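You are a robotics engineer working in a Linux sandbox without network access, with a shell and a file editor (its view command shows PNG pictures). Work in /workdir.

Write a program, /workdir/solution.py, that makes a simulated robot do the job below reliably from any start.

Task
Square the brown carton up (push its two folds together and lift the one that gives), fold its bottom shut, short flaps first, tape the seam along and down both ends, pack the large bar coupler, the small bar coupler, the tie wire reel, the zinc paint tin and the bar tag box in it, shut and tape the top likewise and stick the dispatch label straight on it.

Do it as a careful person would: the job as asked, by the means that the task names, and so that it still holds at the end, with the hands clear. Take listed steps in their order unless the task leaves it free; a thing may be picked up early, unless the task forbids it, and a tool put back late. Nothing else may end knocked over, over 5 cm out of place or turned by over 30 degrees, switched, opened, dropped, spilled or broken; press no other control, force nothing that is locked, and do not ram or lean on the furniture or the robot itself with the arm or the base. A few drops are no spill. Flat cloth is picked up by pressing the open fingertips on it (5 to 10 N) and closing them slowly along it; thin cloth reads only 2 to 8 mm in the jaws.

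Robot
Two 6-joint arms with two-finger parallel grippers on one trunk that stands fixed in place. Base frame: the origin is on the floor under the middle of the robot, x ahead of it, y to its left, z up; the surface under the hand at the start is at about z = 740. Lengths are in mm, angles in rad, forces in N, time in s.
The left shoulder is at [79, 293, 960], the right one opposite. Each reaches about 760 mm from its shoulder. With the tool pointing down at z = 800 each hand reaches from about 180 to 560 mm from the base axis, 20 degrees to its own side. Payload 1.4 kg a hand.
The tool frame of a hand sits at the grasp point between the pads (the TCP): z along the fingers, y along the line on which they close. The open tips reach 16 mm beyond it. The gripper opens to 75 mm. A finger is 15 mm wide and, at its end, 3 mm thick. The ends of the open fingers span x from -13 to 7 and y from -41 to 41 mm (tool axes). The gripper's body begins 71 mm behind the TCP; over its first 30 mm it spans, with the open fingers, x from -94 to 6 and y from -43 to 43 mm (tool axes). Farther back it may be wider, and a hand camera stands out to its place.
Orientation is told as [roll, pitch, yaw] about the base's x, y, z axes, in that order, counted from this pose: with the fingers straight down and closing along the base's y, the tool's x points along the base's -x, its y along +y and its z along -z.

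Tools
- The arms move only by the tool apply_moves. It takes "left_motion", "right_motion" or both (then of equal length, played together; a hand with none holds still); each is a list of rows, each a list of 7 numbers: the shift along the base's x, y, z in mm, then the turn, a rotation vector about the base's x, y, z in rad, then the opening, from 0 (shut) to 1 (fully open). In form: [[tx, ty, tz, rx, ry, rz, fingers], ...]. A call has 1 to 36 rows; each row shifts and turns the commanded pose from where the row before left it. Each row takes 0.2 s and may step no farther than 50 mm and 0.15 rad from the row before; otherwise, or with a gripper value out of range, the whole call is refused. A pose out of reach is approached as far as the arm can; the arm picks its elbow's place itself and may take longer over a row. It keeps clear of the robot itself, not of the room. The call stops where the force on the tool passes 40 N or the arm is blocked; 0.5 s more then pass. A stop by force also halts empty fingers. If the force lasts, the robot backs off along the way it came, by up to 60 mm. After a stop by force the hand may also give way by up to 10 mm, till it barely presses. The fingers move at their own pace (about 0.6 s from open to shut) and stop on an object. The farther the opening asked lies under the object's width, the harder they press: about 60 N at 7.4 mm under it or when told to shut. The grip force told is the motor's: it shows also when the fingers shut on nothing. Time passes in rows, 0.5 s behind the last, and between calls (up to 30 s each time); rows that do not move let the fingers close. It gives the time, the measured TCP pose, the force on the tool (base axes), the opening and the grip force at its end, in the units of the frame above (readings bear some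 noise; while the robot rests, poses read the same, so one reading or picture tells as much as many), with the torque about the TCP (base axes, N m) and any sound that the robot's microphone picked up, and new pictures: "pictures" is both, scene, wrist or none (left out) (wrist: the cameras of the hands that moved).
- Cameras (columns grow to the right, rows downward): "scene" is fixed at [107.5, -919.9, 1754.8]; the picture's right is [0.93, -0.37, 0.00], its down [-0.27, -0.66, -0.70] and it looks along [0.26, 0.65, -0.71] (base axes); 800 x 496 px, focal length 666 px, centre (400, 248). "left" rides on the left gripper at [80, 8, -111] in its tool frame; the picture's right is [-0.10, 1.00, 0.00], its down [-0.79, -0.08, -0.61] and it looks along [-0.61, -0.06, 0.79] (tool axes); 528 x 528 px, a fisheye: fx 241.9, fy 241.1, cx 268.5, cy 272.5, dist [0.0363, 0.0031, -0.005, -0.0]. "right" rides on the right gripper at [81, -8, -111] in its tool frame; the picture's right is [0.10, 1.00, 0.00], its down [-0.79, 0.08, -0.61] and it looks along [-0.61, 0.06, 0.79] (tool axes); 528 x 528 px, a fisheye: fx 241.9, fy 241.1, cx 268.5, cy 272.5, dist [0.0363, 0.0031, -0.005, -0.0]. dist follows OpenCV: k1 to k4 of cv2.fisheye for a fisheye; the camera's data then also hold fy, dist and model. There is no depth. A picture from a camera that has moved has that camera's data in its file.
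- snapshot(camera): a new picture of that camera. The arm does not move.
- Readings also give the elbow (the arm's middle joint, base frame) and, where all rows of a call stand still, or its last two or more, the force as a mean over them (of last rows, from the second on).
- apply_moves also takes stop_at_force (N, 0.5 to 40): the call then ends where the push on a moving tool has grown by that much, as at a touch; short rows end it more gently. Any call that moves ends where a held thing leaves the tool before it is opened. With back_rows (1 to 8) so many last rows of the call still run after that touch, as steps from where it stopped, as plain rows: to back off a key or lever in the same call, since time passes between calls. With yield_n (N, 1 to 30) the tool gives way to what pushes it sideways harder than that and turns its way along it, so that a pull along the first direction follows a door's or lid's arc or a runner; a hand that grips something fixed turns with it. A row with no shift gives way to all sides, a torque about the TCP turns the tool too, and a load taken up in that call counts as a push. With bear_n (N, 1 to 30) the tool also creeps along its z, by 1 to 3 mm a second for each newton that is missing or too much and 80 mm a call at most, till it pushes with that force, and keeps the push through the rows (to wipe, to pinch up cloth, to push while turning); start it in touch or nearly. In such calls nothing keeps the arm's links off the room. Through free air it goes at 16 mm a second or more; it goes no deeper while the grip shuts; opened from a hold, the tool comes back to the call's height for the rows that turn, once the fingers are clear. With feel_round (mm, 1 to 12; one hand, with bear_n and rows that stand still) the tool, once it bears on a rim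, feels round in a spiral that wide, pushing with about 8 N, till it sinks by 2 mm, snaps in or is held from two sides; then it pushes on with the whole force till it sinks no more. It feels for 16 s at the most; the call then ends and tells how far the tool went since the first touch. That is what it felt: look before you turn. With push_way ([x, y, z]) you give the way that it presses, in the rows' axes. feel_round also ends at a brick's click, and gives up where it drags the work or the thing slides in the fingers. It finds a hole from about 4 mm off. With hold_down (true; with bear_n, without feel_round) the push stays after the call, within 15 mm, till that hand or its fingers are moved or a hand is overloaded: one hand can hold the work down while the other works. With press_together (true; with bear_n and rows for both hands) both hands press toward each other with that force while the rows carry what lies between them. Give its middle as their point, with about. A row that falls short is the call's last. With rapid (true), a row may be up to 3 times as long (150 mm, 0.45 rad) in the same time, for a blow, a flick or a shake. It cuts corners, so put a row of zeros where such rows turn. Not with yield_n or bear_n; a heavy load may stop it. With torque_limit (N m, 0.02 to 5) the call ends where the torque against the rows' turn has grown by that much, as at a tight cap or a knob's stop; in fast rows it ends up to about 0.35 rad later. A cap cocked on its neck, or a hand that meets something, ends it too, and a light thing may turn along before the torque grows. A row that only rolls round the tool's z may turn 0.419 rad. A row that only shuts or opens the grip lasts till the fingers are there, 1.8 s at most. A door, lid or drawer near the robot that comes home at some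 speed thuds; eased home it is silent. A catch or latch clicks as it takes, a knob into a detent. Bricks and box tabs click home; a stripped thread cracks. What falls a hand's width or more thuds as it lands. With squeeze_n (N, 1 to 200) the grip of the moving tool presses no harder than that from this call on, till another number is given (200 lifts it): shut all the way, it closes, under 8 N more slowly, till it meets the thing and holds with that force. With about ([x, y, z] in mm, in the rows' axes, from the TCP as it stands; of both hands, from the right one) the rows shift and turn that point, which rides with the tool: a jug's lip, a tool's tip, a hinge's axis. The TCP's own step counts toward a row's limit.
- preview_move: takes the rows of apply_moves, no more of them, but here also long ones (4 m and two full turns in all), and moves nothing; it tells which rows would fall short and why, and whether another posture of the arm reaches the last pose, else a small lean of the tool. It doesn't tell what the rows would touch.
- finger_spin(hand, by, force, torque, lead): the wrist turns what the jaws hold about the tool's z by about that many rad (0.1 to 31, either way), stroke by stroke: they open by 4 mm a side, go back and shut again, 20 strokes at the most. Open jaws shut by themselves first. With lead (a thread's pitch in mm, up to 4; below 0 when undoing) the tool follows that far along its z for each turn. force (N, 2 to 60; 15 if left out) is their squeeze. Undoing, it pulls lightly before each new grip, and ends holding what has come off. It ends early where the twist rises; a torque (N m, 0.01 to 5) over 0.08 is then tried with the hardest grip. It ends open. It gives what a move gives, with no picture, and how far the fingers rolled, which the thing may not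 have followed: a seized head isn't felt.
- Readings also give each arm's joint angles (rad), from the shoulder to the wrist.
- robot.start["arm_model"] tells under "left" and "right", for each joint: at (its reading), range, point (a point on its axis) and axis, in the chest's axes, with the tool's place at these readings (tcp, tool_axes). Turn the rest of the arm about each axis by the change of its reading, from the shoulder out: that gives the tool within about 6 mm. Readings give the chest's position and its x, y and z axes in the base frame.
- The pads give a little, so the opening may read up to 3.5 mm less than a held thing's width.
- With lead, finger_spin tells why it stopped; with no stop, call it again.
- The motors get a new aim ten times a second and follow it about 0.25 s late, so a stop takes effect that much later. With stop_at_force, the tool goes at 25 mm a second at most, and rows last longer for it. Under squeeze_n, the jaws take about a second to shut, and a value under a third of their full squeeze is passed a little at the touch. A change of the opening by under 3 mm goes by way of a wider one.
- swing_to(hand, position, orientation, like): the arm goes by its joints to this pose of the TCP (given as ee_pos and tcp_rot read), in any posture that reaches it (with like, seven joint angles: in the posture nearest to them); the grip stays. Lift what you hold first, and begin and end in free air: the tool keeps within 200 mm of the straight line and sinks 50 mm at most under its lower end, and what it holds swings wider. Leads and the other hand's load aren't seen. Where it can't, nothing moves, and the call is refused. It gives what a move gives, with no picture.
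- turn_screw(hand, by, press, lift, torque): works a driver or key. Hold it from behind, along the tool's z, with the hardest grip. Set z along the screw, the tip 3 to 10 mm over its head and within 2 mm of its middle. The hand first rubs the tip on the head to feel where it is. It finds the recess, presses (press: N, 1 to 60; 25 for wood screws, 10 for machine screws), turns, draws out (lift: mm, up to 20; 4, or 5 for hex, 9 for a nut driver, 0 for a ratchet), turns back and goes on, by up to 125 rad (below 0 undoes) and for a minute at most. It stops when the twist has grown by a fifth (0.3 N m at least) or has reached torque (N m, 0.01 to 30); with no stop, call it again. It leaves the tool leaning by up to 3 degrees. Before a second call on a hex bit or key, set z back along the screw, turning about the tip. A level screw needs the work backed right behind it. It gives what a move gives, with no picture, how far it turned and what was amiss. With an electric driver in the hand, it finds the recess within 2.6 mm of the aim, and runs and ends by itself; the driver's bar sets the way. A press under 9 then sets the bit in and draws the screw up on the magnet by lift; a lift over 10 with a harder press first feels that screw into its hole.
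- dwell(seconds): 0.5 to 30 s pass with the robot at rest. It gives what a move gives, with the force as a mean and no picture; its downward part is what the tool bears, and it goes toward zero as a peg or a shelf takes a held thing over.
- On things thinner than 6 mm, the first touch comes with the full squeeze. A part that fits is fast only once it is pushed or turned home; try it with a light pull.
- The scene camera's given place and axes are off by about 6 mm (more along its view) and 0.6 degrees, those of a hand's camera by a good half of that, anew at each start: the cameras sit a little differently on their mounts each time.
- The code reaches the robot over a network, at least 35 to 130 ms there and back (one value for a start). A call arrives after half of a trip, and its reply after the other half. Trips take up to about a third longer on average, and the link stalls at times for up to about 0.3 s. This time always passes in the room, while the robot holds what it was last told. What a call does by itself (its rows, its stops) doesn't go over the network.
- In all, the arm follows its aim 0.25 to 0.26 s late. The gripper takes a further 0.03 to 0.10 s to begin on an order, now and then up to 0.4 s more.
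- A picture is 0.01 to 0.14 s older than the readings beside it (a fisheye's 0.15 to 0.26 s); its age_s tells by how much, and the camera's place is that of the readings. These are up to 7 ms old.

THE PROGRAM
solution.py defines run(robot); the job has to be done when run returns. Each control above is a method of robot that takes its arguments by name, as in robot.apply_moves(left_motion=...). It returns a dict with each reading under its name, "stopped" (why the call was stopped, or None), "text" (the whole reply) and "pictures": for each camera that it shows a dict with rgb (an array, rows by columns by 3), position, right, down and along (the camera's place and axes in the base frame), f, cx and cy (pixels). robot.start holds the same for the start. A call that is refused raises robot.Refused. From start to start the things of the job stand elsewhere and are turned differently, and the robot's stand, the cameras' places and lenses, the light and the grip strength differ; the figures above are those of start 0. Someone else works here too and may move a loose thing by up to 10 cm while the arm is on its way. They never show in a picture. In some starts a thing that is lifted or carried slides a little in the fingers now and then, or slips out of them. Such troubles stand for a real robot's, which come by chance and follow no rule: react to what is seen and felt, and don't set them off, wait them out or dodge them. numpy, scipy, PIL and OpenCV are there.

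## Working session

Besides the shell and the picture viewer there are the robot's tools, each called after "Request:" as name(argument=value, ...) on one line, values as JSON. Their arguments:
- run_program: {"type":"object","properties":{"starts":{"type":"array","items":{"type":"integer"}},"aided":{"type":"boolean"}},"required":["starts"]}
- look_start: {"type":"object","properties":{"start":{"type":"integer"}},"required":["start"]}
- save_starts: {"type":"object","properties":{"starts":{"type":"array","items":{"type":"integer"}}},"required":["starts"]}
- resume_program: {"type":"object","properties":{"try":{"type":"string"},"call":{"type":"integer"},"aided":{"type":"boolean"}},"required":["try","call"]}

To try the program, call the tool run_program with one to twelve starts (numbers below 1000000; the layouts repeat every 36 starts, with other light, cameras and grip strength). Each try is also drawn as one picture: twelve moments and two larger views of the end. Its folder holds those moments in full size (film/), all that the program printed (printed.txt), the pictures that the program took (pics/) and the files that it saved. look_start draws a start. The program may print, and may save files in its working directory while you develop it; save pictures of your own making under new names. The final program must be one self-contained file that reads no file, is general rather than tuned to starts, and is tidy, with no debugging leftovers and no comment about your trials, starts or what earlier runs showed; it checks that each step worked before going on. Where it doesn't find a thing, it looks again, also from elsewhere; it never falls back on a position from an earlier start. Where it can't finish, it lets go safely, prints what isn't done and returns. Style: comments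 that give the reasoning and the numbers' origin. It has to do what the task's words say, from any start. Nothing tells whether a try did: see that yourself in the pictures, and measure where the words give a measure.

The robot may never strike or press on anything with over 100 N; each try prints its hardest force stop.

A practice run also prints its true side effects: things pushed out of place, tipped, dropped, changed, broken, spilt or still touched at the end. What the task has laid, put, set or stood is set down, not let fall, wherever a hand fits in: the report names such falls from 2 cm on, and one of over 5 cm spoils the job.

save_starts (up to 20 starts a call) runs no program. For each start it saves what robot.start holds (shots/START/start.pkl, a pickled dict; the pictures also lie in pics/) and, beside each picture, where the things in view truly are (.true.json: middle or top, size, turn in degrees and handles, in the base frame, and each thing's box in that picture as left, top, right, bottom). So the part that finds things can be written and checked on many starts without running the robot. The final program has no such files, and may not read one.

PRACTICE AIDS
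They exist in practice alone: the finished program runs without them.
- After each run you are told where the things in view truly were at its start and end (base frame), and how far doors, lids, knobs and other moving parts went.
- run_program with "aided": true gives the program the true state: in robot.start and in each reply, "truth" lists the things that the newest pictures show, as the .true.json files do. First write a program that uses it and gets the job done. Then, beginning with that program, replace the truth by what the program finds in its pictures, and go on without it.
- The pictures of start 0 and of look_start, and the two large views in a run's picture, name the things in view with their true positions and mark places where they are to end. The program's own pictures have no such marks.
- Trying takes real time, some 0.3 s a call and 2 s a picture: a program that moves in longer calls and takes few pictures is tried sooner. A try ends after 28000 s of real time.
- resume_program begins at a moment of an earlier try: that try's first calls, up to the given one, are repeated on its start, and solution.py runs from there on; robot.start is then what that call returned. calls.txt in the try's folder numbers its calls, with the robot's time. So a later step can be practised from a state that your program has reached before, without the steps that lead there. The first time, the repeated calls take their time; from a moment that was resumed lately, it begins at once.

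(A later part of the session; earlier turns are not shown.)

```bash
cd /workdir; ls; wc -l src/*.py; ls dev; ls tries 2>/dev/null | tail -5
```

```text
dev
pics
runs
shots
solution.py
src
start0
tmp
    30 src/00_head.py
    89 src/10_geometry.py
   237 src/20_arm.py
   193 src/30_things.py
   366 src/40_motion.py
   344 src/50_vision.py
   144 src/55_calibrate.py
   236 src/57_survey.py
    55 src/58_handle.py
   174 src/60_square.py
   155 src/62_turn.py
   147 src/64_flaps.py
   301 src/66_tape.py
   248 src/68_pack.py
   156 src/70_label.py
   109 src/90_run.py
  2984 total
b.py
cal1.py
cal2.py
cal3.py
cam.py
crop.py
drv.py
dry.py
dryall.sh
drypack.py
flaps.py
gun.py
kin.py
last.sh
lay.py
lay2.py
mk.py
mk.sh
mont.py
o
off.py
p1.py
p10.py
p11.py
p12.py
p13.py
p14.py
p15.py
p16.py
p17.py
p18.py
p19.py
p2.py
p20.py
p21.py
p22.py
p23.py
p24.py
p25.py
p3.py
p4.py
p5.py
p6.py
p7.py
p8.py
p9.py
pic.py
stubs.py
sub.py
tail.py
tr.py
x_truth.py
```

```bash
cd /workdir; cat src/00_head.py src/10_geometry.py src/20_arm.py
```

```text
"""Erect, tape, pack, shut and label the brown carton with two light arms.

The arms are soft and read their own poses badly, so the program

* first calibrates both arms and all cameras on the outline of the flat carton,
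* keeps a model of everything on the bench, which it fits to new pictures before it touches a
  thing and after each step, to see whether the step worked,
* asks for forces rather than positions wherever a hand presses on something.

Lengths are in mm, forces in N and torques in N m. Joint angles and rotation vectors are in rad,
all other angles in degrees. Sizes of the things and of the hand were measured in pictures.
"""
import copy
import itertools
import math
from dataclasses import dataclass, field, replace
from functools import partial

import cv2
import numpy as np
from scipy.ndimage import gaussian_filter1d
from scipy.spatial.transform import Rotation

cv2.setNumThreads(1)

BENCH = 740.0  # height of the bench top, as the task gives it


class Setback(Exception):
    """A move or a step did not come out as it should."""
# ---------------------------------------------------------------------------------------------
# Geometry
# ---------------------------------------------------------------------------------------------

def vec(*values):
    return np.array(values, float)


ZERO, UP = vec(0, 0, 0), vec(0, 0, 1)
DOWNWARD = np.diag([-1.0, 1.0, -1.0])  # the tool's axes at roll = pitch = yaw = 0


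def sin(degrees):
    return math.sin(math.radians(degrees))


def cos(degrees):
    return math.cos(math.radians(degrees))


def norm(v):
    return np.linalg.norm(v, axis=-1)


def unit(v):
    return v / (norm(v)[..., None] + 1e-12)


def apart(one, other):
    return math.hypot(one.x - other.x, one.y - other.y)


def wrap(degrees, period=360):
    return (degrees + period / 2) % period - period / 2


def about(axis, radians):
    """Rotation matrices about the x (0), y (1) or z (2) axis, for one angle or for many."""
    i, j = (axis + 1) % 3, (axis + 2) % 3
    m = np.zeros(np.shape(radians) + (3, 3))
    m[..., axis, axis] = 1
    m[..., i, i] = m[..., j, j] = np.cos(radians)
    m[..., j, i] = np.sin(radians)
    m[..., i, j] = -m[..., j, i]
    return m


def rx(degrees):
    return about(0, math.radians(degrees))


def ry(degrees):
    return about(1, math.radians(degrees))


def rz(degrees):
    return about(2, math.radians(degrees))


def rotation(vector):
    return Rotation.from_rotvec(vector).as_matrix()


def turn_between(old, new):
    """The rotation vector, in base axes, that takes the axes `old` to `new`."""
    return Rotation.from_matrix(new @ np.swapaxes(old, -1, -2)).as_rotvec()


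def pointing(heading, dip, roll=0.0):
    """Tool axes with the fingers `dip` below level; at roll 0 the camera hangs under the hand."""
    return rz(heading) @ ry(dip - 90) @ DOWNWARD @ rz(roll)


@dataclass(frozen=True)
class Frame:
    origin: np.ndarray
    axes: np.ndarray

    def __call__(self, x, y, z):
        return self.origin + self.axes @ vec(x, y, z)

    def world(self, points):
        return self.origin + points @ self.axes.T

    def local(self, points):
        return (points - self.origin) @ self.axes

    def child(self, origin, axes=np.eye(3)):
        return Frame(self(*origin), self.axes @ axes)
# ---------------------------------------------------------------------------------------------
# The arms
# ---------------------------------------------------------------------------------------------

# Link lengths and joint ranges follow from robot.start["arm_model"].
UPPER_ARM, FOREARM, FOREARM_BEND, WRIST, HAND, CRANK = 264.0, 252.24, 0.2402, 74.0, 166.2, 44.1
JOINT_MIN = vec(-2.583, -1.535, FOREARM_BEND + 0.1, -1.535, 0.035, -2.059)
JOINT_MAX = vec(3.019, 2.059, 3.054, 1.535, 3.106, 2.059)
STIFFNESS = vec(80, 80, 80, 10, 10, 10)  # N m per rad between a joint's command and its reading
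DRAG = 0.0045  # rad by which friction keeps a moving joint behind its command
LINK_WEIGHTS = (14.4, 9.6, 4.6, 9.8)  # upper arm, forearm, wrist and hand; only their ratio counts
FLEX_SHARE = vec(0, 0.3, 0.6, 1, 0, 0)  # the thinner a link, the more it bends unseen per N m
FULL_GAP = 75.0
TIP = vec(-1, 0, 16)  # the middle of the fingers' ends, in the tool frame

# What the readings do not show, and its likely size: six joint offsets, shift and tilt of the
# arm's foot, shift and tilt of the camera on the hand, and the links' flex (rad per N m).
FAULT_SPREAD = np.r_[[0.05] * 6, [8] * 3, [0.004] * 3, [2.5] * 3, [0.005] * 3, 0.0015]
USUAL_FAULTS = np.r_[np.zeros(18), 0.003]

# One finger as rows of balls: (z, thickness, radius, x of each ball), in the tool frame.
FINGER_ROWS = ((13, 3, 3.5, (-1,)), (5, 4, 4.5, (-8, 1)), (-5, 6, 5.5, (-16, -6, 4)),
               (-18, 12, 8, (-27, -12, 3)), (-34, 21, 11.5, (-41, -20, 0)),
               (-55, 30, 15, (-77, -53, -29, -5)))
FINGERS = np.array([(x, side * (thick - r), z, r, side) for z, thick, r, xs in FINGER_ROWS
                    for x in xs for side in (-1, 1)])
PAD_BALLS = 12  # so many of the first balls make up the pads, which are meant to touch things
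# The rest of the hand: slide plate, crank, motor, camera rod and camera.
HAND_BODY = np.array([(x, y, -78, 15) for x in (-80, -56, -32, -8) for y in (-29, 29)]
                     + [(-80, 0, -76, 15), (-8, 0, -76, 15), (-78, 0, -95, 14)]
                     + [(-CRANK, 0, z, 31) for z in (-105, -135, -166)]
                     + [(x, 0, -117, 9) for x in range(-4, 61, 13)] + [(85, 8, -117, 18)], float)
# The motor that stands out from the wrist, from the knuckle and in the wrist's axes.
WRIST_MOTOR = np.array([(-15, 0, -45, 36), (-62, 0, -8, 37), (-77, 0, 15, 18), (-77, 14, 3, 18),
                        (-77, -14, 3, 18)], float)
BOX_CORNERS = np.array(list(itertools.product((-1, 1), repeat=3)), float)


def headroom(axes, normal):
    """How far the shut hand, apart from its pads, keeps from a plane that its tips touch."""
    balls = np.vstack([FINGERS[PAD_BALLS:, :4], HAND_BODY])
    return ((balls[:, :3] - TIP) @ (normal @ axes) - balls[:, 3]).min() + 3


@dataclass(frozen=True)
class Aim:
    """Where the point `at` of the tool is to be, and what the hand is to exert there."""
    point: np.ndarray
    axes: np.ndarray
    gap: float = 0.0
    force: np.ndarray = field(default_factory=ZERO.copy)
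    at: np.ndarray = field(default_factory=TIP.copy)
    torque: np.ndarray = field(default_factory=ZERO.copy)

    @property
    def tool(self):
        return Frame(self.point - self.axes @ self.at, self.axes)

    def but(self, **changes):
        return replace(self, **changes)

    def shifted(self, step):
        return self.but(point=self.point + step)

    def eased(self):
        return self.but(force=ZERO, torque=ZERO)

    def back(self, distance):
        """The same pose drawn back along the fingers, without force."""
        return self.eased().shifted(-distance * self.axes[:, 2])

    def toward(self, goal, shares):
        """Aims on the straight way to `goal`."""
        start, turn = self.tool(*goal.at), turn_between(self.axes, goal.axes)
        return [goal.but(point=start + s * (goal.point - start),
                         axes=rotation(s * turn) @ self.axes,
                         force=self.force + s * (goal.force - self.force),
                         torque=self.torque + s * (goal.torque - self.torque)) for s in shares]


@dataclass(frozen=True)
class Load:
    """A thing in a hand: its frame and the balls that cover it, both in the tool frame."""
    thing: object
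    frame: Frame
    balls: np.ndarray
    weight: float
    centre: np.ndarray


class Posture:
    """The links of an arm at joint angles `q` (one row of six for each posture)."""

    def __init__(self, side, q):
        column, pitch = about(2, -side * q[:, 0]), q[:, 1] + q[:, 2]
        self.foot = np.broadcast_to(vec(60, 300 * side, 960), (len(q), 3))
        self.shoulder = self.foot + 20 * column[..., 0]
        self.elbow = self.shoulder + UPPER_ARM * (column @ about(1, q[:, 1]))[..., 2]
        self.wrist = self.elbow + FOREARM * (column @ about(1, pitch - FOREARM_BEND))[..., 2]
        self.forearm_root = self.elbow - 60 * (column @ about(1, pitch))[..., 0]
        self.lead_loop = self.elbow + column @ about(1, pitch) @ vec(-96, 0, 44)
        self.wrist_axes = column @ about(1, pitch + q[:, 3])
        self.knuckle = self.wrist + WRIST * self.wrist_axes[..., 2]
        self.axes = (self.wrist_axes @ about(0, -side * (q[:, 4] - math.pi / 2))
                     @ about(2, -side * q[:, 5]))
        self.tcp = self.knuckle + self.axes @ vec(CRANK, 0, HAND)
        self.pivots = np.stack([self.foot, self.shoulder, self.elbow, self.wrist,
                                self.knuckle, self.knuckle], 1)
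        self.hinges = np.stack([-side * column[..., 2]] + [column[..., 1]] * 3
                               + [-side * self.wrist_axes[..., 0], -side * self.axes[..., 2]], 1)

    def torques(self, points, forces, torques=ZERO):
        """The joint torques with which the arm exerts these forces at these points."""
        moments = np.cross(points[:, None] - self.pivots, forces[..., None, :]) / 1000
        return ((moments + torques[..., None, :]) * self.hinges).sum(-1)

    def own_weight(self):
        """The joint torques that hold the arm itself up."""
        middles = ((self.shoulder + self.elbow) / 2, (self.elbow + self.wrist) / 2,
                   0.2 * self.wrist + 0.8 * self.knuckle, self.knuckle + 56 * self.axes[..., 2])
        return sum(self.torques(middle, weight * UP) * (np.arange(6) <= last)
                   for middle, weight, last in zip(middles, LINK_WEIGHTS, (1, 2, 3, 5)))


class Arm:
    """One arm. All poses and joint angles are true ones unless they are called `read`."""

    def __init__(self, name):
        self.name = name
        self.side = 1 if name == "left" else -1
        self.faults = USUAL_FAULTS.copy()
        self.aim = None  # what it was last asked for
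        self.sent = None  # the command that the robot holds for it, in read coordinates
        self.adrift = False  # a stop has reset that command, so it is known only roughly
        self.effort = np.zeros(6)  # joint torques asked for beyond the arm's own weight
        self.lead = np.zeros(6)  # what is added to the command against the expected friction
        self.trim = np.zeros(6)  # and what is added because the readings showed it missing
        self.read = np.zeros(6)
        self.gap = FULL_GAP
        self.load = None

    def inverse(self, tcp, axes):
        """Joint angles for many poses, and how far (rad) each keeps from the joints' ends."""
        knuckle = tcp - axes @ vec(CRANK, 0, HAND) - vec(60, 300 * self.side, 960)
        azimuth = np.arctan2(knuckle[:, 1], knuckle[:, 0])
        local = about(2, -azimuth) @ axes
        pitch = (np.arctan2(local[:, 0, 2], local[:, 2, 2]) + 0.8) % (2 * math.pi) - 0.8
        lean = -np.arcsin(np.clip(local[:, 1, 2], -1, 1))
        local = about(0, -lean) @ about(1, -pitch) @ local
        roll = np.arctan2(local[:, 1, 0], local[:, 0, 0])
        out = norm(knuckle[:, :2]) - 20 - WRIST * np.sin(pitch)
        up = knuckle[:, 2] - WRIST * np.cos(pitch)
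        stretch = (out ** 2 + up ** 2 - UPPER_ARM ** 2 - FOREARM ** 2) / (2 * UPPER_ARM * FOREARM)
        bend = np.arccos(np.clip(stretch, -1, 1))
        lift = np.arctan2(out, up) - np.arctan2(FOREARM * np.sin(bend),
                                                UPPER_ARM + FOREARM * np.cos(bend))
        elbow = bend + FOREARM_BEND
        q = np.stack([-self.side * azimuth, lift, elbow, pitch - lift - elbow,
                      math.pi / 2 - self.side * lean, -self.side * roll], 1)
        return q, np.minimum(q - JOINT_MIN, JOINT_MAX - q).min(1) - np.maximum(stretch - 1, 0)

    def footing(self, faults=None):
        """The frame in which the ideal arm stands: shifted and tilted about its foot."""
        faults = self.faults if faults is None else faults
        foot, tilt = vec(60, 300 * self.side, 960), rotation(faults[9:12])
        return Frame(foot + faults[6:9] - tilt @ foot, tilt)

    def solve(self, aims):
        footing = self.footing()
        axes = np.array([aim.axes for aim in aims])
        tcp = np.array([aim.point - aim.axes @ aim.at for aim in aims])
        return self.inverse(footing.local(tcp), footing.axes.T @ axes)

    def efforts(self, q, aims):
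        """The joint torques that carry the load and exert what the aims ask for."""
        posture = Posture(self.side, q)
        effort = posture.torques(*(np.array([getattr(aim, part) for aim in aims])
                                   for part in ("point", "force", "torque")))
        if self.load:
            effort += posture.torques(posture.tcp + posture.axes @ self.load.centre,
                                      self.load.weight * UP)
        return effort

    def strain(self, q, effort):
        return -FLEX_SHARE * (Posture(self.side, q).own_weight() + effort)

    def commands(self, q, effort):
        """Read joint angles to command so that the soft arm gets to `q` and exerts `effort`."""
        return q - self.faults[:6] - self.faults[18] * self.strain(q, effort) + effort / STIFFNESS

    def true_joints(self, read=None, effort=None, faults=None):
        read = self.read[None] if read is None else read
        effort = self.effort[None] if effort is None else effort
        faults = self.faults if faults is None else faults
        return read + faults[:6] + faults[18] * self.strain(read, effort)

    def tools(self, q, faults=None):
        posture, footing = Posture(self.side, q), self.footing(faults)
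        return [footing.child(tcp, axes) for tcp, axes in zip(posture.tcp, posture.axes)]

    @property
    def tool(self):
        """Where the tool is now."""
        return self.tools(self.true_joints())[0]

    def holds(self, *names):
        return self.load is not None and self.load.thing.name in names

    @property
    def lag(self):
        """How far the point that was last aimed with is from its aim."""
        return self.tool(*self.aim.at) - self.aim.point

    def told_balls(self, aims):
        """The arm as the robot checks it against itself: at its commands, and without a load."""
        q = self.solve(aims)[0]
        ideal = Arm(self.name)
        balls = np.concatenate(ideal.balls(self.commands(q, self.efforts(q, aims)), self.gap), 1)
        return balls[:, balls[0, :, 3] > 12]

    def balls(self, q, gaps):
        """Balls (x, y, z, radius) that cover the hand with its load, and the arm's links."""
        posture, footing = Posture(self.side, q), self.footing()
        parts = [FINGERS[:, :4], HAND_BODY * vec(1, self.side, 1, 1)]
        hand = np.tile(np.vstack(parts + ([self.load.balls] if self.load else [])), (len(q), 1, 1))
        hand[:, :len(FINGERS), 1] += np.reshape(gaps, (-1, 1)) / 2 * FINGERS[:, 4]
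        hand[..., :3] = posture.tcp[:, None] + hand[..., :3] @ np.swapaxes(posture.axes, 1, 2)
        links = [(posture.shoulder + s * (posture.elbow - posture.shoulder), 46)
                 for s in (0, 0.2, 0.4, 0.6, 0.8, 1)]
        links += [(posture.forearm_root + s * (posture.wrist - posture.forearm_root), 38)
                  for s in (0, 0.2, 0.4, 0.6, 0.8, 1)]
        links += [(posture.knuckle + posture.wrist_axes @ ball[:3], ball[3]) for ball in WRIST_MOTOR]
        links += [(posture.lead_loop, 46)]
        links = np.stack([np.c_[centre, np.full(len(q), r)] for centre, r in links], 1)
        for group in (hand, links):
            group[..., :3] = footing.world(group[..., :3])
        return hand, links
```

```bash
cd /workdir; cat src/30_things.py src/40_motion.py
```

```text
# ---------------------------------------------------------------------------------------------
# The things on the bench
# ---------------------------------------------------------------------------------------------

@dataclass(frozen=True)
class Prism:
    """A convex outline (anticlockwise, in the frame's x and y) drawn out to +-`half` along z."""
    name: str
    frame: Frame
    outline: np.ndarray
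    half: float

    @property
    def extent(self):
        return np.r_[np.abs(self.outline).max(0), self.half]

    @property
    def round(self):
        return len(self.outline) > 8

    def distance(self, points):
        """From the points to the box, or for a round outline the cylinder, that holds it."""
        local = self.frame.local(points)
        if self.round:
            beyond = np.stack([norm(local[..., :2]), np.abs(local[..., 2])], -1) - self.extent[1:]
        else:
            beyond = np.abs(local) - self.extent
        return norm(np.maximum(beyond, 0)) + np.minimum(beyond.max(-1), 0)

    def hull(self):
        """Points all over its sides."""
        ring = np.vstack(np.linspace(self.outline, np.roll(self.outline, 1, 0),
                                     24 // len(self.outline), endpoint=False))
        return self.frame.world(np.vstack([np.c_[ring, np.full(len(ring), z)]
                                           for z in np.linspace(-self.half, self.half, 4)]))

    def balls(self):
        """Balls (x, y, z, radius) that nearly fill it."""
        radius = max(self.extent.min(), 8)
        reach = np.maximum(self.extent - radius, 0)
        spots = np.array(list(itertools.product(*(
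            np.linspace(-r, r, 1 + math.ceil(1.5 * r / radius)) for r in reach))))
        if self.round:
            spots[:, :2] *= np.minimum(reach[0] / (norm(spots[:, :2]) + 1e-9), 1)[:, None]
        return np.c_[self.frame.world(spots), np.full(len(spots), radius + 2)]


def block(name, frame, size):
    corners = np.array([(1, 1), (-1, 1), (-1, -1), (1, -1)]) * vec(*size[:2]) / 2
    return Prism(name, frame, corners, size[2] / 2)


def rod(name, frame, diameter, length, sides=20):
    angles = np.arange(sides) * 2 * math.pi / sides
    return Prism(name, frame, diameter / 2 * np.c_[np.cos(angles), np.sin(angles)], length / 2)


LARGE, SMALL, REEL, TIN, TAGS = ("large bar coupler", "small bar coupler", "tie wire reel",
                                 "zinc paint tin", "bar tag box")
GUN, LABEL, FEEDER = "tape gun", "dispatch label", "label feeder"
# Length, width and height. A thing's own x runs along its length.
SIZES = {LARGE: (60, 37, 32), SMALL: (50, 30, 26), REEL: (56, 56, 30), TIN: (52, 52, 40),
         TAGS: (75, 45, 30), GUN: (127, 20, 58), FEEDER: (118, 120, 75), LABEL: (114, 76, 0.4)}
GOODS = LARGE, SMALL, REEL, TIN, TAGS
WEIGHTS = {LARGE: 3.2, SMALL: 1.5, REEL: 1.5, TIN: 1.2, TAGS: 0.6, GUN: 4.0}  # as the wrist tells
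# The gun's length, width and frame are those of its handle, with x toward the nose.
ROLLER, ROLLER_RADIUS = vec(227.5, -32, 0), 12.0
TAPE_ROLL, GUN_CENTRE = vec(125, 26.5, 0), vec(112, 15, 0)
LABEL_LEAD = 26.0  # the label's middle lies so far before the feeder's; 24 mm of it stand free
# All things lie flat at first. One that slips out of the fingers may come to lie otherwise.
FLAT, ON_SIDE, ON_END, ON_BACK = range(4)
LIES = np.eye(3), rx(90), rz(90) @ ry(-90) @ rx(180), rx(180)
# The robot's own beam and mast.
TRUNK = (block("trunk", Frame(vec(35, 0, 823), np.eye(3)), (250, 900, 60)),
         rod("trunk", Frame(vec(-59, 0, 1300), np.eye(3)), 70, 900))


@dataclass(frozen=True)
class Thing:
    name: str
    x: float
    y: float
    yaw: float
    foot: float = BENCH
    lie: int = FLAT

    @property
    def size(self):
        return np.abs(LIES[self.lie]) @ SIZES[self.name]

    @property
    def round(self):
        """Whether it looks the same from all sides."""
        return self.name in (REEL, TIN) and self.lie == FLAT

    @property
    def frame(self):
        return Frame(vec(self.x, self.y, self.foot + self.size[2] / 2), rz(self.yaw))

    def changed(self, by):
        return replace(self, x=self.x + by[0], y=self.y + by[1], yaw=self.yaw + by[2])

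    def taken(self, held):
        """The thing as a hand's load, lying at the frame `held` in it."""
        return Load(self, held, np.vstack([prism.balls() for prism in self.prisms(held)]),
                    WEIGHTS[self.name], held.world(LIES[self.lie] @ GUN_CENTRE * (self.name == GUN)))

    def prisms(self, frame=None):
        name, frame = self.name, (frame or self.frame).child(ZERO, LIES[self.lie])
        if name == GUN:
            return [block(name, frame, (127, 20, 28)),
                    rod(name, frame.child(TAPE_ROLL), 106, 49),
                    rod(name, frame.child(ROLLER), 2 * ROLLER_RADIUS, 52)]
        length, width, height = SIZES[name]
        if name in (LARGE, SMALL):  # hexagonal bars lying on a flat
            return [rod(name, frame.child(ZERO, rz(90) @ rx(90)), width, length, 6)]
        if name in (REEL, TIN):
            return [rod(name, frame, width, height)]
        label = block(name, frame.child((LABEL_LEAD, 0, height / 2)), SIZES[LABEL])
        return [block(name, frame, SIZES[name]), label][:1 + (name == FEEDER)]


LENGTH, WIDTH, CARD, FLAP = 240.0, 170.0, 3.5, 86.0  # inside sizes, card thickness, flap depth
LONG_RIM, SHORT_RIM = 50.5, 47.0  # from the walls' middle to the long and short flaps' creases
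FLOOR = BENCH + 2 * CARD
SIDES = ("left", "right", "near", "far")
OPEN, SHUT = (0.0,) * 4, (90.0,) * 4


@dataclass(frozen=True)
class Carton:
    """The carton. Its frame is in the middle of the four walls: x to the far long wall, y to the
    left end and z out of the upper mouth. When it is `lying`, that mouth faces the robot and the
    far wall is on top. `corner` is 2 degrees when it is flat and 90 when it is square."""
    x: float
    y: float
    yaw: float
    lying: bool = True
    corner: float = 2.0
    upper: tuple = OPEN  # how far the flaps are folded in, in the order of SIDES
    lower: tuple = OPEN
    name = "carton"

    @property
    def frame(self):
        if self.lying:
            height = CARD + WIDTH / 2 * sin(self.corner)
        else:
            height = LONG_RIM + max(CARD / 2, FLAP * cos(min(self.lower[2:])))
        return Frame(vec(self.x, self.y, BENCH + height), rz(self.yaw) @ ry(-90 * self.lying))

    @property
    def ground(self):
        """The level frame on the bench under the carton's middle."""
        return Frame(vec(self.x, self.y, BENCH), rz(self.yaw))

    @property
    def taped(self):
        return SHUT in (self.upper, self.lower)

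    def changed(self, by):
        """The carton with x, y, yaw and, if given, its corner changed by so much."""
        return replace(self, x=self.x + by[0], y=self.y + by[1], yaw=self.yaw + by[2],
                       corner=max(self.corner + sum(by[3:]), 1))

    def covers(self, points):
        return (np.abs(self.ground.local(points)[..., :2]) < (WIDTH / 2, LENGTH / 2)).all(-1)

    def folded(self, **angles):
        return replace(self, upper=tuple(map(angles.get, SIDES, self.upper)))

    def wall(self, side):
        """The frame in the middle of a wall: x out of the carton, y along the wall, z as ours."""
        across = vec(sin(self.corner), -cos(self.corner), 0)
        middle, heading = {"left": (vec(0, LENGTH / 2, 0), self.corner),
                           "right": (vec(0, -LENGTH / 2, 0), self.corner + 180),
                           "near": (-WIDTH / 2 * across, 180), "far": (WIDTH / 2 * across, 0)}[side]
        return self.frame.child(middle, rz(heading)).child((CARD / 2, 0, 0))

    def flap(self, side, angle, end=1):
        """The frame in the middle of a flap's crease: x out of its outer face, z to its edge."""
        rim = SHORT_RIM if side in SIDES[:2] else LONG_RIM
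        return self.wall(side).child((0, 0, end * rim), rx(90 - 90 * end) @ ry(-angle))

    def prisms(self):
        parts = []
        for i, side in enumerate(SIDES):
            span, rim = (WIDTH, SHORT_RIM) if i < 2 else (LENGTH, LONG_RIM)
            parts.append(block(f"carton {side} wall", self.wall(side), (CARD, span, 2 * rim)))
            for end, word, angles in ((1, "upper", self.upper), (-1, "lower", self.lower)):
                middle = self.flap(side, angles[i], end).child((0, 0, FLAP / 2))
                parts.append(block(f"carton {word} {side} flap", middle, (CARD, span - 6, FLAP)))
        return parts
# ---------------------------------------------------------------------------------------------
# Moving
# ---------------------------------------------------------------------------------------------

ROW_TIME, ROWS_PER_CALL = 0.2, 36
ROW_SHIFT, ROW_TURN = 45.0, 0.135  # nine tenths of what apply_moves allows in one row
FAR = 80.0  # clearances beyond this are all alike
ROBOT_BERTH = 15.0  # the robot refuses poses that come near itself, so keep further from it
PARKED = {name: Aim(vec(390, 290 * side, 1240), pointing(-15 * side, 25))  # out of all ways
          for name, side in (("left", 1), ("right", -1))}


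class Halted(Setback):
    """The robot ended a call early."""


def between(first, second):
    """The least distance between two sets of balls, for each posture."""
    a, b = first[..., :3] - vec(400, 0, 900), second[..., :3] - vec(400, 0, 900)
    squares = ((a ** 2).sum(-1)[..., None] + (b ** 2).sum(-1)[..., None, :]
               - 2 * a @ np.swapaxes(b, -1, -2))
    return (np.sqrt(np.maximum(squares, 0)) - first[..., 3:] - second[..., None, :, 3]).min((1, 2))


class Rig:
    """The robot and what is known of the things around it."""

    def __init__(self, robot):
        self.robot = robot
        self.arms = self.left, self.right = Arm("left"), Arm("right")
        self.things = {}  # by name; a thing that is in a hand is that arm's load instead
        self.fixtures = []  # other shapes to keep clear of
        self.bench = None  # a prism whose outline is the bench top's
        self.random = np.random.default_rng(0)
        self.attempt = 0  # how often the present step has failed
        self.maybe = ()  # how else the carton may lie, should the present move go wrong
        self.gun_home = None  # where the gun was found
        self.tape_laid = False  # the gun has done its run, but is not yet back there
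        self.fallen = []  # the names of things that have slipped and are yet to be found
        self.label = None  # the label's frame, once it lies on the carton
        self.scene_faults = np.zeros(6)  # shift and tilt of the scene camera, in its own axes
        self.casts = {}  # each camera's colour cast
        self.take(robot.start)
        for arm in self.arms:
            self.reset(arm, arm.gap)

    @property
    def carton(self):
        return self.things[Carton.name]

    @property
    def loose(self):
        return [thing for name, thing in self.things.items() if name in GOODS and thing.foot < FLOOR]

    @property
    def packed(self):
        return [thing for name, thing in self.things.items() if name in GOODS and thing.foot >= FLOOR]

    def note(self, thing):
        if thing.name == Carton.name:  # what is packed goes along
            for good in self.packed:
                x, y, _ = thing.ground.world(self.carton.ground.local(good.frame.origin))
                self.note(replace(good, x=x, y=y, yaw=good.yaw + thing.yaw - self.carton.yaw))
        self.things[thing.name] = thing
        return thing

    def other(self, arm):
        return self.right if arm is self.left else self.left

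    def take(self, reply):
        """Take over the readings of a reply."""
        for arm in self.arms:
            axes = Rotation.from_euler("xyz", reply[arm.name + "_tcp_rot"]).as_matrix() @ DOWNWARD
            arm.read = arm.inverse(vec(*reply[arm.name + "_ee_pos"])[None], axes[None])[0][0]
            arm.gap = float(reply[arm.name + "_finger_gap"])

    def reset(self, arm, gap):
        """The robot's command for this arm is where the arm stands."""
        arm.sent = arm.read
        arm.effort = arm.lead = arm.trim = np.zeros(6)
        arm.aim = Aim(arm.tool(*TIP), arm.tool.axes, min(gap, FULL_GAP))

    # -- clearance ------------------------------------------------------------------------------

    def obstacles(self, ignore=()):
        shapes = [prism for thing in self.things.values() for prism in thing.prisms()]
        return [shape for shape in shapes + self.fixtures if not shape.name.startswith(ignore)]

    def gauge(self, arm, ignore=(), touch=(), beside=True):
        """A function of joint angles and gaps that tells how much room the arm has there.

        Shapes whose names begin as in `ignore` do not count, those in `touch` (and the "bench")
        do not count for the pads. `beside` lists the other arm's aims; True takes it where it is
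        and False leaves it out."""
        shapes = [(shape, 0) for shape in self.obstacles(ignore)]
        shapes += [(shape, ROBOT_BERTH) for shape in TRUNK]
        bounds = [shape.frame.world(BOX_CORNERS * shape.extent) for shape, _ in shapes]
        other = self.other(arm)
        if beside:
            aims = [other.aim] if beside is True else beside
            others = np.vstack(np.concatenate(other.balls(other.solve(aims)[0], other.gap), 1))
            others = others[others[:, 3] > 7]

        def room(q, gaps):
            hand, links = arm.balls(q, np.maximum(gaps, arm.gap) if arm.load else gaps)
            balls = np.concatenate([hand, links[:, 3:]], 1)
            pads = np.arange(balls.shape[1]) < PAD_BALLS
            pads[len(FINGERS) + len(HAND_BODY):hand.shape[1]] = True  # the load touches, too
            free = balls[..., 2] - balls[..., 3] - BENCH
            if "bench" in touch:
                free[:, pads] = FAR
            low, high = balls[..., :3] - balls[..., 3:] - FAR, balls[..., :3] + balls[..., 3:] + FAR
            for (shape, berth), corners in zip(shapes, bounds):
                near = ((high > corners.min(0)) & (low < corners.max(0))).all(-1)
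                if shape.name.startswith(touch):
                    near[:, pads] = False
                if near.any():
                    some = balls[near]
                    free[near] = np.minimum(free[near],
                                            shape.distance(some[:, :3]) - some[:, 3] - berth)
            stout = balls[0, :, 3] > 7
            own = between(hand[:, stout[:hand.shape[1]]], links[:, :10]) - ROBOT_BERTH
            free = np.where(own > 0, free.min(1), np.minimum(free.min(1), own))
            if beside:
                free = np.minimum(free, between(balls[:, stout], others) - ROBOT_BERTH)
            return free
        return room

    def rate(self, arm, ways, enough=20.0, beside=True, **rules):
        """For each way (a list of aims) the least room on it, up to `enough`. Nearness to the
        joints' ends counts alike: 0.1 rad is worth 10 mm."""
        aims = [aim for way in ways for aim in way]
        q, spare = arm.solve(aims)
        command = arm.commands(q, arm.efforts(q, aims))
        # Near full stretch a radian of the elbow is worth few millimetres.
        spare = np.minimum(spare + 0.05, np.minimum((command - JOINT_MIN) * vec(1, 1, 0.4, 1, 1, 1),
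                                                    JOINT_MAX - command).min(1))
        starts = np.cumsum([0] + [len(way) for way in ways[:-1]])
        scores = np.minimum(100 * spare - 1000 * np.maximum(0.03 - spare, 0), enough)
        reachable = np.minimum.reduceat(scores, starts) > 0
        check = np.flatnonzero(np.repeat(reachable, [len(way) for way in ways]))
        gaps, room = np.array([aim.gap for aim in aims]), self.gauge(arm, beside=beside, **rules)
        other = self.other(arm)
        others = [other.told_balls([other.aim] if beside is True else beside)] if beside else []
        for chunk in filter(len, np.array_split(check, len(check) // 300 + 1)):
            told = arm.told_balls([aims[i] for i in chunk])
            own = ([between(told, np.vstack(balls)) for balls in others]
                   + [(shape.distance(told[..., :3]) - told[..., 3]).min(1) for shape in TRUNK])
            scores[chunk] = np.min([scores[chunk], room(q[chunk], gaps[chunk]),
                                    np.min(own, 0) - ROBOT_BERTH], 0)
        return np.minimum.reduceat(scores, starts) - 100 * ~reachable

    def best(self, arm, make, choices, cost=None, least=0.0, **rules):
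        """The choice for which make(*choice) is the roomiest way, less its cost (in mm)."""
        choices = list(choices)
        scores = self.rate(arm, [make(*choice) for choice in choices], **rules)
        costs = np.array([cost(*choice) if cost else 0 for choice in choices])
        if scores.max() < least:
            raise Setback(f"the {arm.name} hand has no room ({scores.max():.0f} mm at best)")
        return choices[int(np.argmax(np.where(scores >= least, scores - costs, -np.inf)))]

    # -- playing rows ---------------------------------------------------------------------------

    def play(self, tracks, **options):
        """Send tracks {arm: (joint angles, efforts, gaps)} of equal length as rows."""
        commands = {}
        for arm, (q, effort, _) in tracks.items():
            command = arm.commands(q, effort) + arm.trim
            for row, step in zip(command, np.diff(q, axis=0, prepend=arm.solve([arm.aim])[0])):
                arm.lead = np.clip(arm.lead + 1.5 * step, -DRAG, DRAG)
                row += arm.lead
            commands[arm] = np.vstack([arm.sent, command])
        # Cut up any step that would be too long for one row.
        parts = 1
        for arm, command in commands.items():
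            posture = Posture(arm.side, command)
            parts = np.maximum(parts, np.ceil(np.maximum(
                norm(np.diff(posture.tcp, axis=0)) / (ROW_SHIFT + 2),
                norm(turn_between(posture.axes[:-1], posture.axes[1:])) / (ROW_TURN + 0.005))))
        times = np.r_[0, np.concatenate([i + np.arange(1, n + 1) / n for i, n in enumerate(parts)])]
        steps = np.ceil(times[1:]).astype(int) - 1
        rows = {}
        for arm, command in commands.items():
            fine = np.stack([np.interp(times, np.arange(len(command)), c) for c in command.T], 1)
            posture = Posture(arm.side, fine)
            rows[arm] = np.c_[np.diff(posture.tcp, axis=0),
                              turn_between(posture.axes[:-1], posture.axes[1:]),
                              np.clip(tracks[arm][2][steps] / FULL_GAP, 0, 1)]
        for chunk in np.array_split(np.arange(len(steps)), math.ceil(len(steps) / ROWS_PER_CALL)):
            self.send({arm: rows[arm][chunk] for arm in rows}, **options)
        for arm, command in commands.items():
            arm.sent, arm.effort = command[-1], tracks[arm][1][-1]

    def send(self, rows, **options):
        motions = {arm.name + "_motion": np.round(part, 6).tolist() for arm, part in rows.items()}
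        try:
            reply = self.robot.apply_moves(**motions, **options)
            trouble = reply["stopped"] or next(
                (f"{key}: {reply[key]}" for key in reply if "out of reach" in key), None)
            self.take(reply)
        except self.robot.Refused as refusal:
            trouble = f"refused: {refusal}"
        if trouble:  # this sets the commands of both hands back to where they are
            for arm in self.arms:
                holding = arm.load or (arm.aim.gap == 0 and arm.gap < 8)
                self.reset(arm, 0.0 if holding else arm.gap)
                arm.adrift = True
            raise Halted(trouble)

    def move(self, ways, speed=80.0, **options):
        """Lead the hands along straight lines through their aims, {arm: aims}, in step."""
        last = {arm: arm.aim for arm in ways}
        samples = {arm: [] for arm in ways}
        for i in range(max(map(len, ways.values()))):
            goals = {arm: way[min(i, len(way) - 1)] for arm, way in ways.items()}
            # A turn counts as the way of a point 120 mm out, a change of force as the 5 mm
            # per N by which the arm gives.
            length = max(max(norm(goal.point - last[arm].tool(*goal.at)),
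                             120 * norm(turn_between(last[arm].axes, goal.axes)),
                             5 * norm(goal.force - last[arm].force)) for arm, goal in goals.items())
            count = max(1, math.ceil(length / (speed * ROW_TIME)))
            for arm, goal in goals.items():
                samples[arm] += last[arm].toward(goal, np.arange(1, count + 1) / count)
            last = goals
        tracks = {}
        for arm, aims in samples.items():
            q, spare = arm.solve(aims)
            if spare.min() < -0.1:
                raise Setback(f"the {arm.name} hand cannot reach")
            tracks[arm] = q, arm.efforts(q, aims), np.array([aim.gap for aim in aims])
        self.play(tracks, **options)
        for arm in ways:
            arm.aim = last[arm]

    def grip(self, arm, gap, **options):
        """Work the fingers alone; such a row lasts until they are there."""
        self.send({arm: np.array([[0] * 6 + [gap / FULL_GAP]] * 2)}, **options)
        arm.aim = arm.aim.but(gap=gap)

    def grasp(self, arm, thing, width, held):
        """Shut the fingers on a thing, which then lies at the frame `held` in the hand."""
        self.grip(arm, 0)
        print(f"  grasp {thing.name} {arm.gap:.1f} of {width:.0f}")  # DEV
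        if not -6 < arm.gap - width < 5:  # the pads give by up to 3.5 mm
            raise Setback(f"the fingers have missed the {thing.name}")
        self.things.pop(thing.name, None)
        arm.load = thing.taken(held)

    def release(self, arm, thing, gap):
        """Open the fingers on a load that has been set down as `thing`."""
        self.grip(arm, gap)
        arm.load, arm.aim = None, arm.aim.eased()
        self.note(thing)

    def settle(self, *arms, within=1.5):
        """In free air, add to the commands what friction has kept the joints from doing."""
        for _ in range(2):
            late = [arm for arm in arms if norm(arm.lag) > within]
            if not late:
                return
            for arm in late:
                missing = arm.solve([arm.aim])[0][0] - arm.true_joints()[0]
                arm.trim = np.clip(arm.trim + 0.8 * missing, -0.04, 0.04)
            self.move({arm: [arm.aim] for arm in late})

    # -- free travel ----------------------------------------------------------------------------

    def route(self, arm, goal, berth, **rules):
        """Corner postures of a free way to `goal`: two random trees, then cut short."""
        ends = arm.solve([arm.aim, goal])[0]
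        gap, room = max(arm.aim.gap, goal.gap), self.gauge(arm, **rules)
        tight = np.minimum(room(ends, gap), berth) - 1.5

        def free(a, b):
            """Near a tight end the way need only be as roomy as that end."""
            q = np.linspace(a, b, int(np.abs(b - a) @ vec(25, 25, 20, 12, 9, 5)) + 2)
            need = (tight + 30 * norm(q[:, None] - ends)).min(1)
            return (room(q, gap) >= np.minimum(need, berth)).all()

        if free(*ends):
            return ends
        trees = [[[ends[0]]], [[ends[1]]]]  # each tree is a list of ways from its root
        for turn in range(900):
            tree, facing = trees[turn % 2], trees[1 - turn % 2]
            slack = vec(0.5, 0.7, 0.7, 0.8, 0.6, 0.6) * min(0.2 + turn / 150, 1.2)  # short ways first
            target = self.random.uniform(
                *np.clip([ends.min(0) - slack, ends.max(0) + slack],
                         JOINT_MIN + arm.faults[:6] + 0.1, JOINT_MAX + arm.faults[:6] - 0.1))
            way = min(tree, key=lambda w: norm(w[-1] - target))
            new = way[-1] + unit(target - way[-1]) * min(norm(target - way[-1]),
                                                         self.random.uniform(0.1, 0.7))
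            if not free(way[-1], new):
                continue
            tree.append(way + [new])
            rest = min(facing, key=lambda w: norm(w[-1] - new))
            if free(new, rest[-1]):
                corners = (way + [new] + rest[::-1])[::1 - 2 * (turn % 2)]
                break
        else:
            raise Setback(f"the {arm.name} arm finds no free way")
        for _ in range(25):
            i, j = sorted(self.random.choice(len(corners) - 1, 2, replace=False))
            a, b = (corners[k] + self.random.random() * (corners[k + 1] - corners[k])
                    for k in (i, j))
            if free(a, b):
                corners = corners[:i + 1] + [a, b] + corners[j + 1:]
        return np.array(corners)

    def travel(self, goals, berth=25.0, pace=1.0, ignore=()):
        """Bring the hands to their goals, {arm: aim}, through free air: together if they then
        keep apart, else one after the other."""
        if len(goals) == 2:
            try:
                routes = {arm: self.route(arm, goal, berth, ignore=ignore, beside=False)
                          for arm, goal in goals.items()}
                tracks = self.paced(routes, pace)
                gaps = between(*(np.concatenate(arm.balls(tracks[arm], FULL_GAP), 1)
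                                 for arm in self.arms))
                if gaps.min() >= min(berth + ROBOT_BERTH, gaps[0] - 2, gaps[-1] - 2):
                    return self.follow(tracks, goals)
            except Setback:
                pass
            first = max(goals, key=lambda arm: self.rate(arm, [[goals[arm]]], enough=FAR)[0])
            for arm in (first, self.other(first)):
                self.travel({arm: goals[arm]}, berth, pace, ignore)
            return None
        routes = {arm: self.route(arm, goal, berth, ignore=ignore) for arm, goal in goals.items()}
        return self.follow(self.paced(routes, pace), goals) if goals else None

    @staticmethod
    def paced(routes, pace):
        """The routes cut into equally many rows, with a gentle start and end."""
        fine, clocks = {}, {}
        for arm, corners in routes.items():
            fine[arm] = np.vstack([np.linspace(a, b, 12) for a, b in zip(corners, corners[1:])])
            posture = Posture(arm.side, fine[arm])
            clocks[arm] = np.r_[0, np.cumsum(1e-6 + np.maximum.reduce([
                norm(np.diff(posture.tcp, axis=0)) / ROW_SHIFT,
                norm(turn_between(posture.axes[:-1], posture.axes[1:])) / ROW_TURN,
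                np.abs(np.diff(fine[arm], axis=0)).max(1) / 0.2]))]
        count = math.ceil(max(clock[-1] for clock in clocks.values()) / pace)
        shares = np.r_[np.arange(count) + 0.6, count] / count
        return {arm: np.stack([np.interp(shares * clock[-1], clock, q) for q in fine[arm].T], 1)
                for arm, clock in clocks.items()}

    def follow(self, tracks, goals):
        for arm in tracks:
            arm.trim = np.zeros(6)
        self.play({arm: (q, arm.efforts(q, [goals[arm].eased()] * len(q)),
                         np.full(len(q), goals[arm].gap)) for arm, q in tracks.items()})
        for arm, goal in goals.items():
            arm.aim = goal.eased()
            if arm.adrift:
                self.anchor(arm)

    def anchor(self, arm):
        """Rows are relative, so after a stop tell the robot the command outright."""
        posture = Posture(arm.side, arm.sent[None])
        angles = Rotation.from_matrix(posture.axes[0] @ DOWNWARD).as_euler("xyz")
        try:
            self.take(self.robot.swing_to(hand=arm.name, position=posture.tcp[0].tolist(),
                                          orientation=angles.tolist(),
                                          like=np.insert(arm.sent, 2, 0).tolist()))
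            arm.adrift = False
        except self.robot.Refused:
            pass
```

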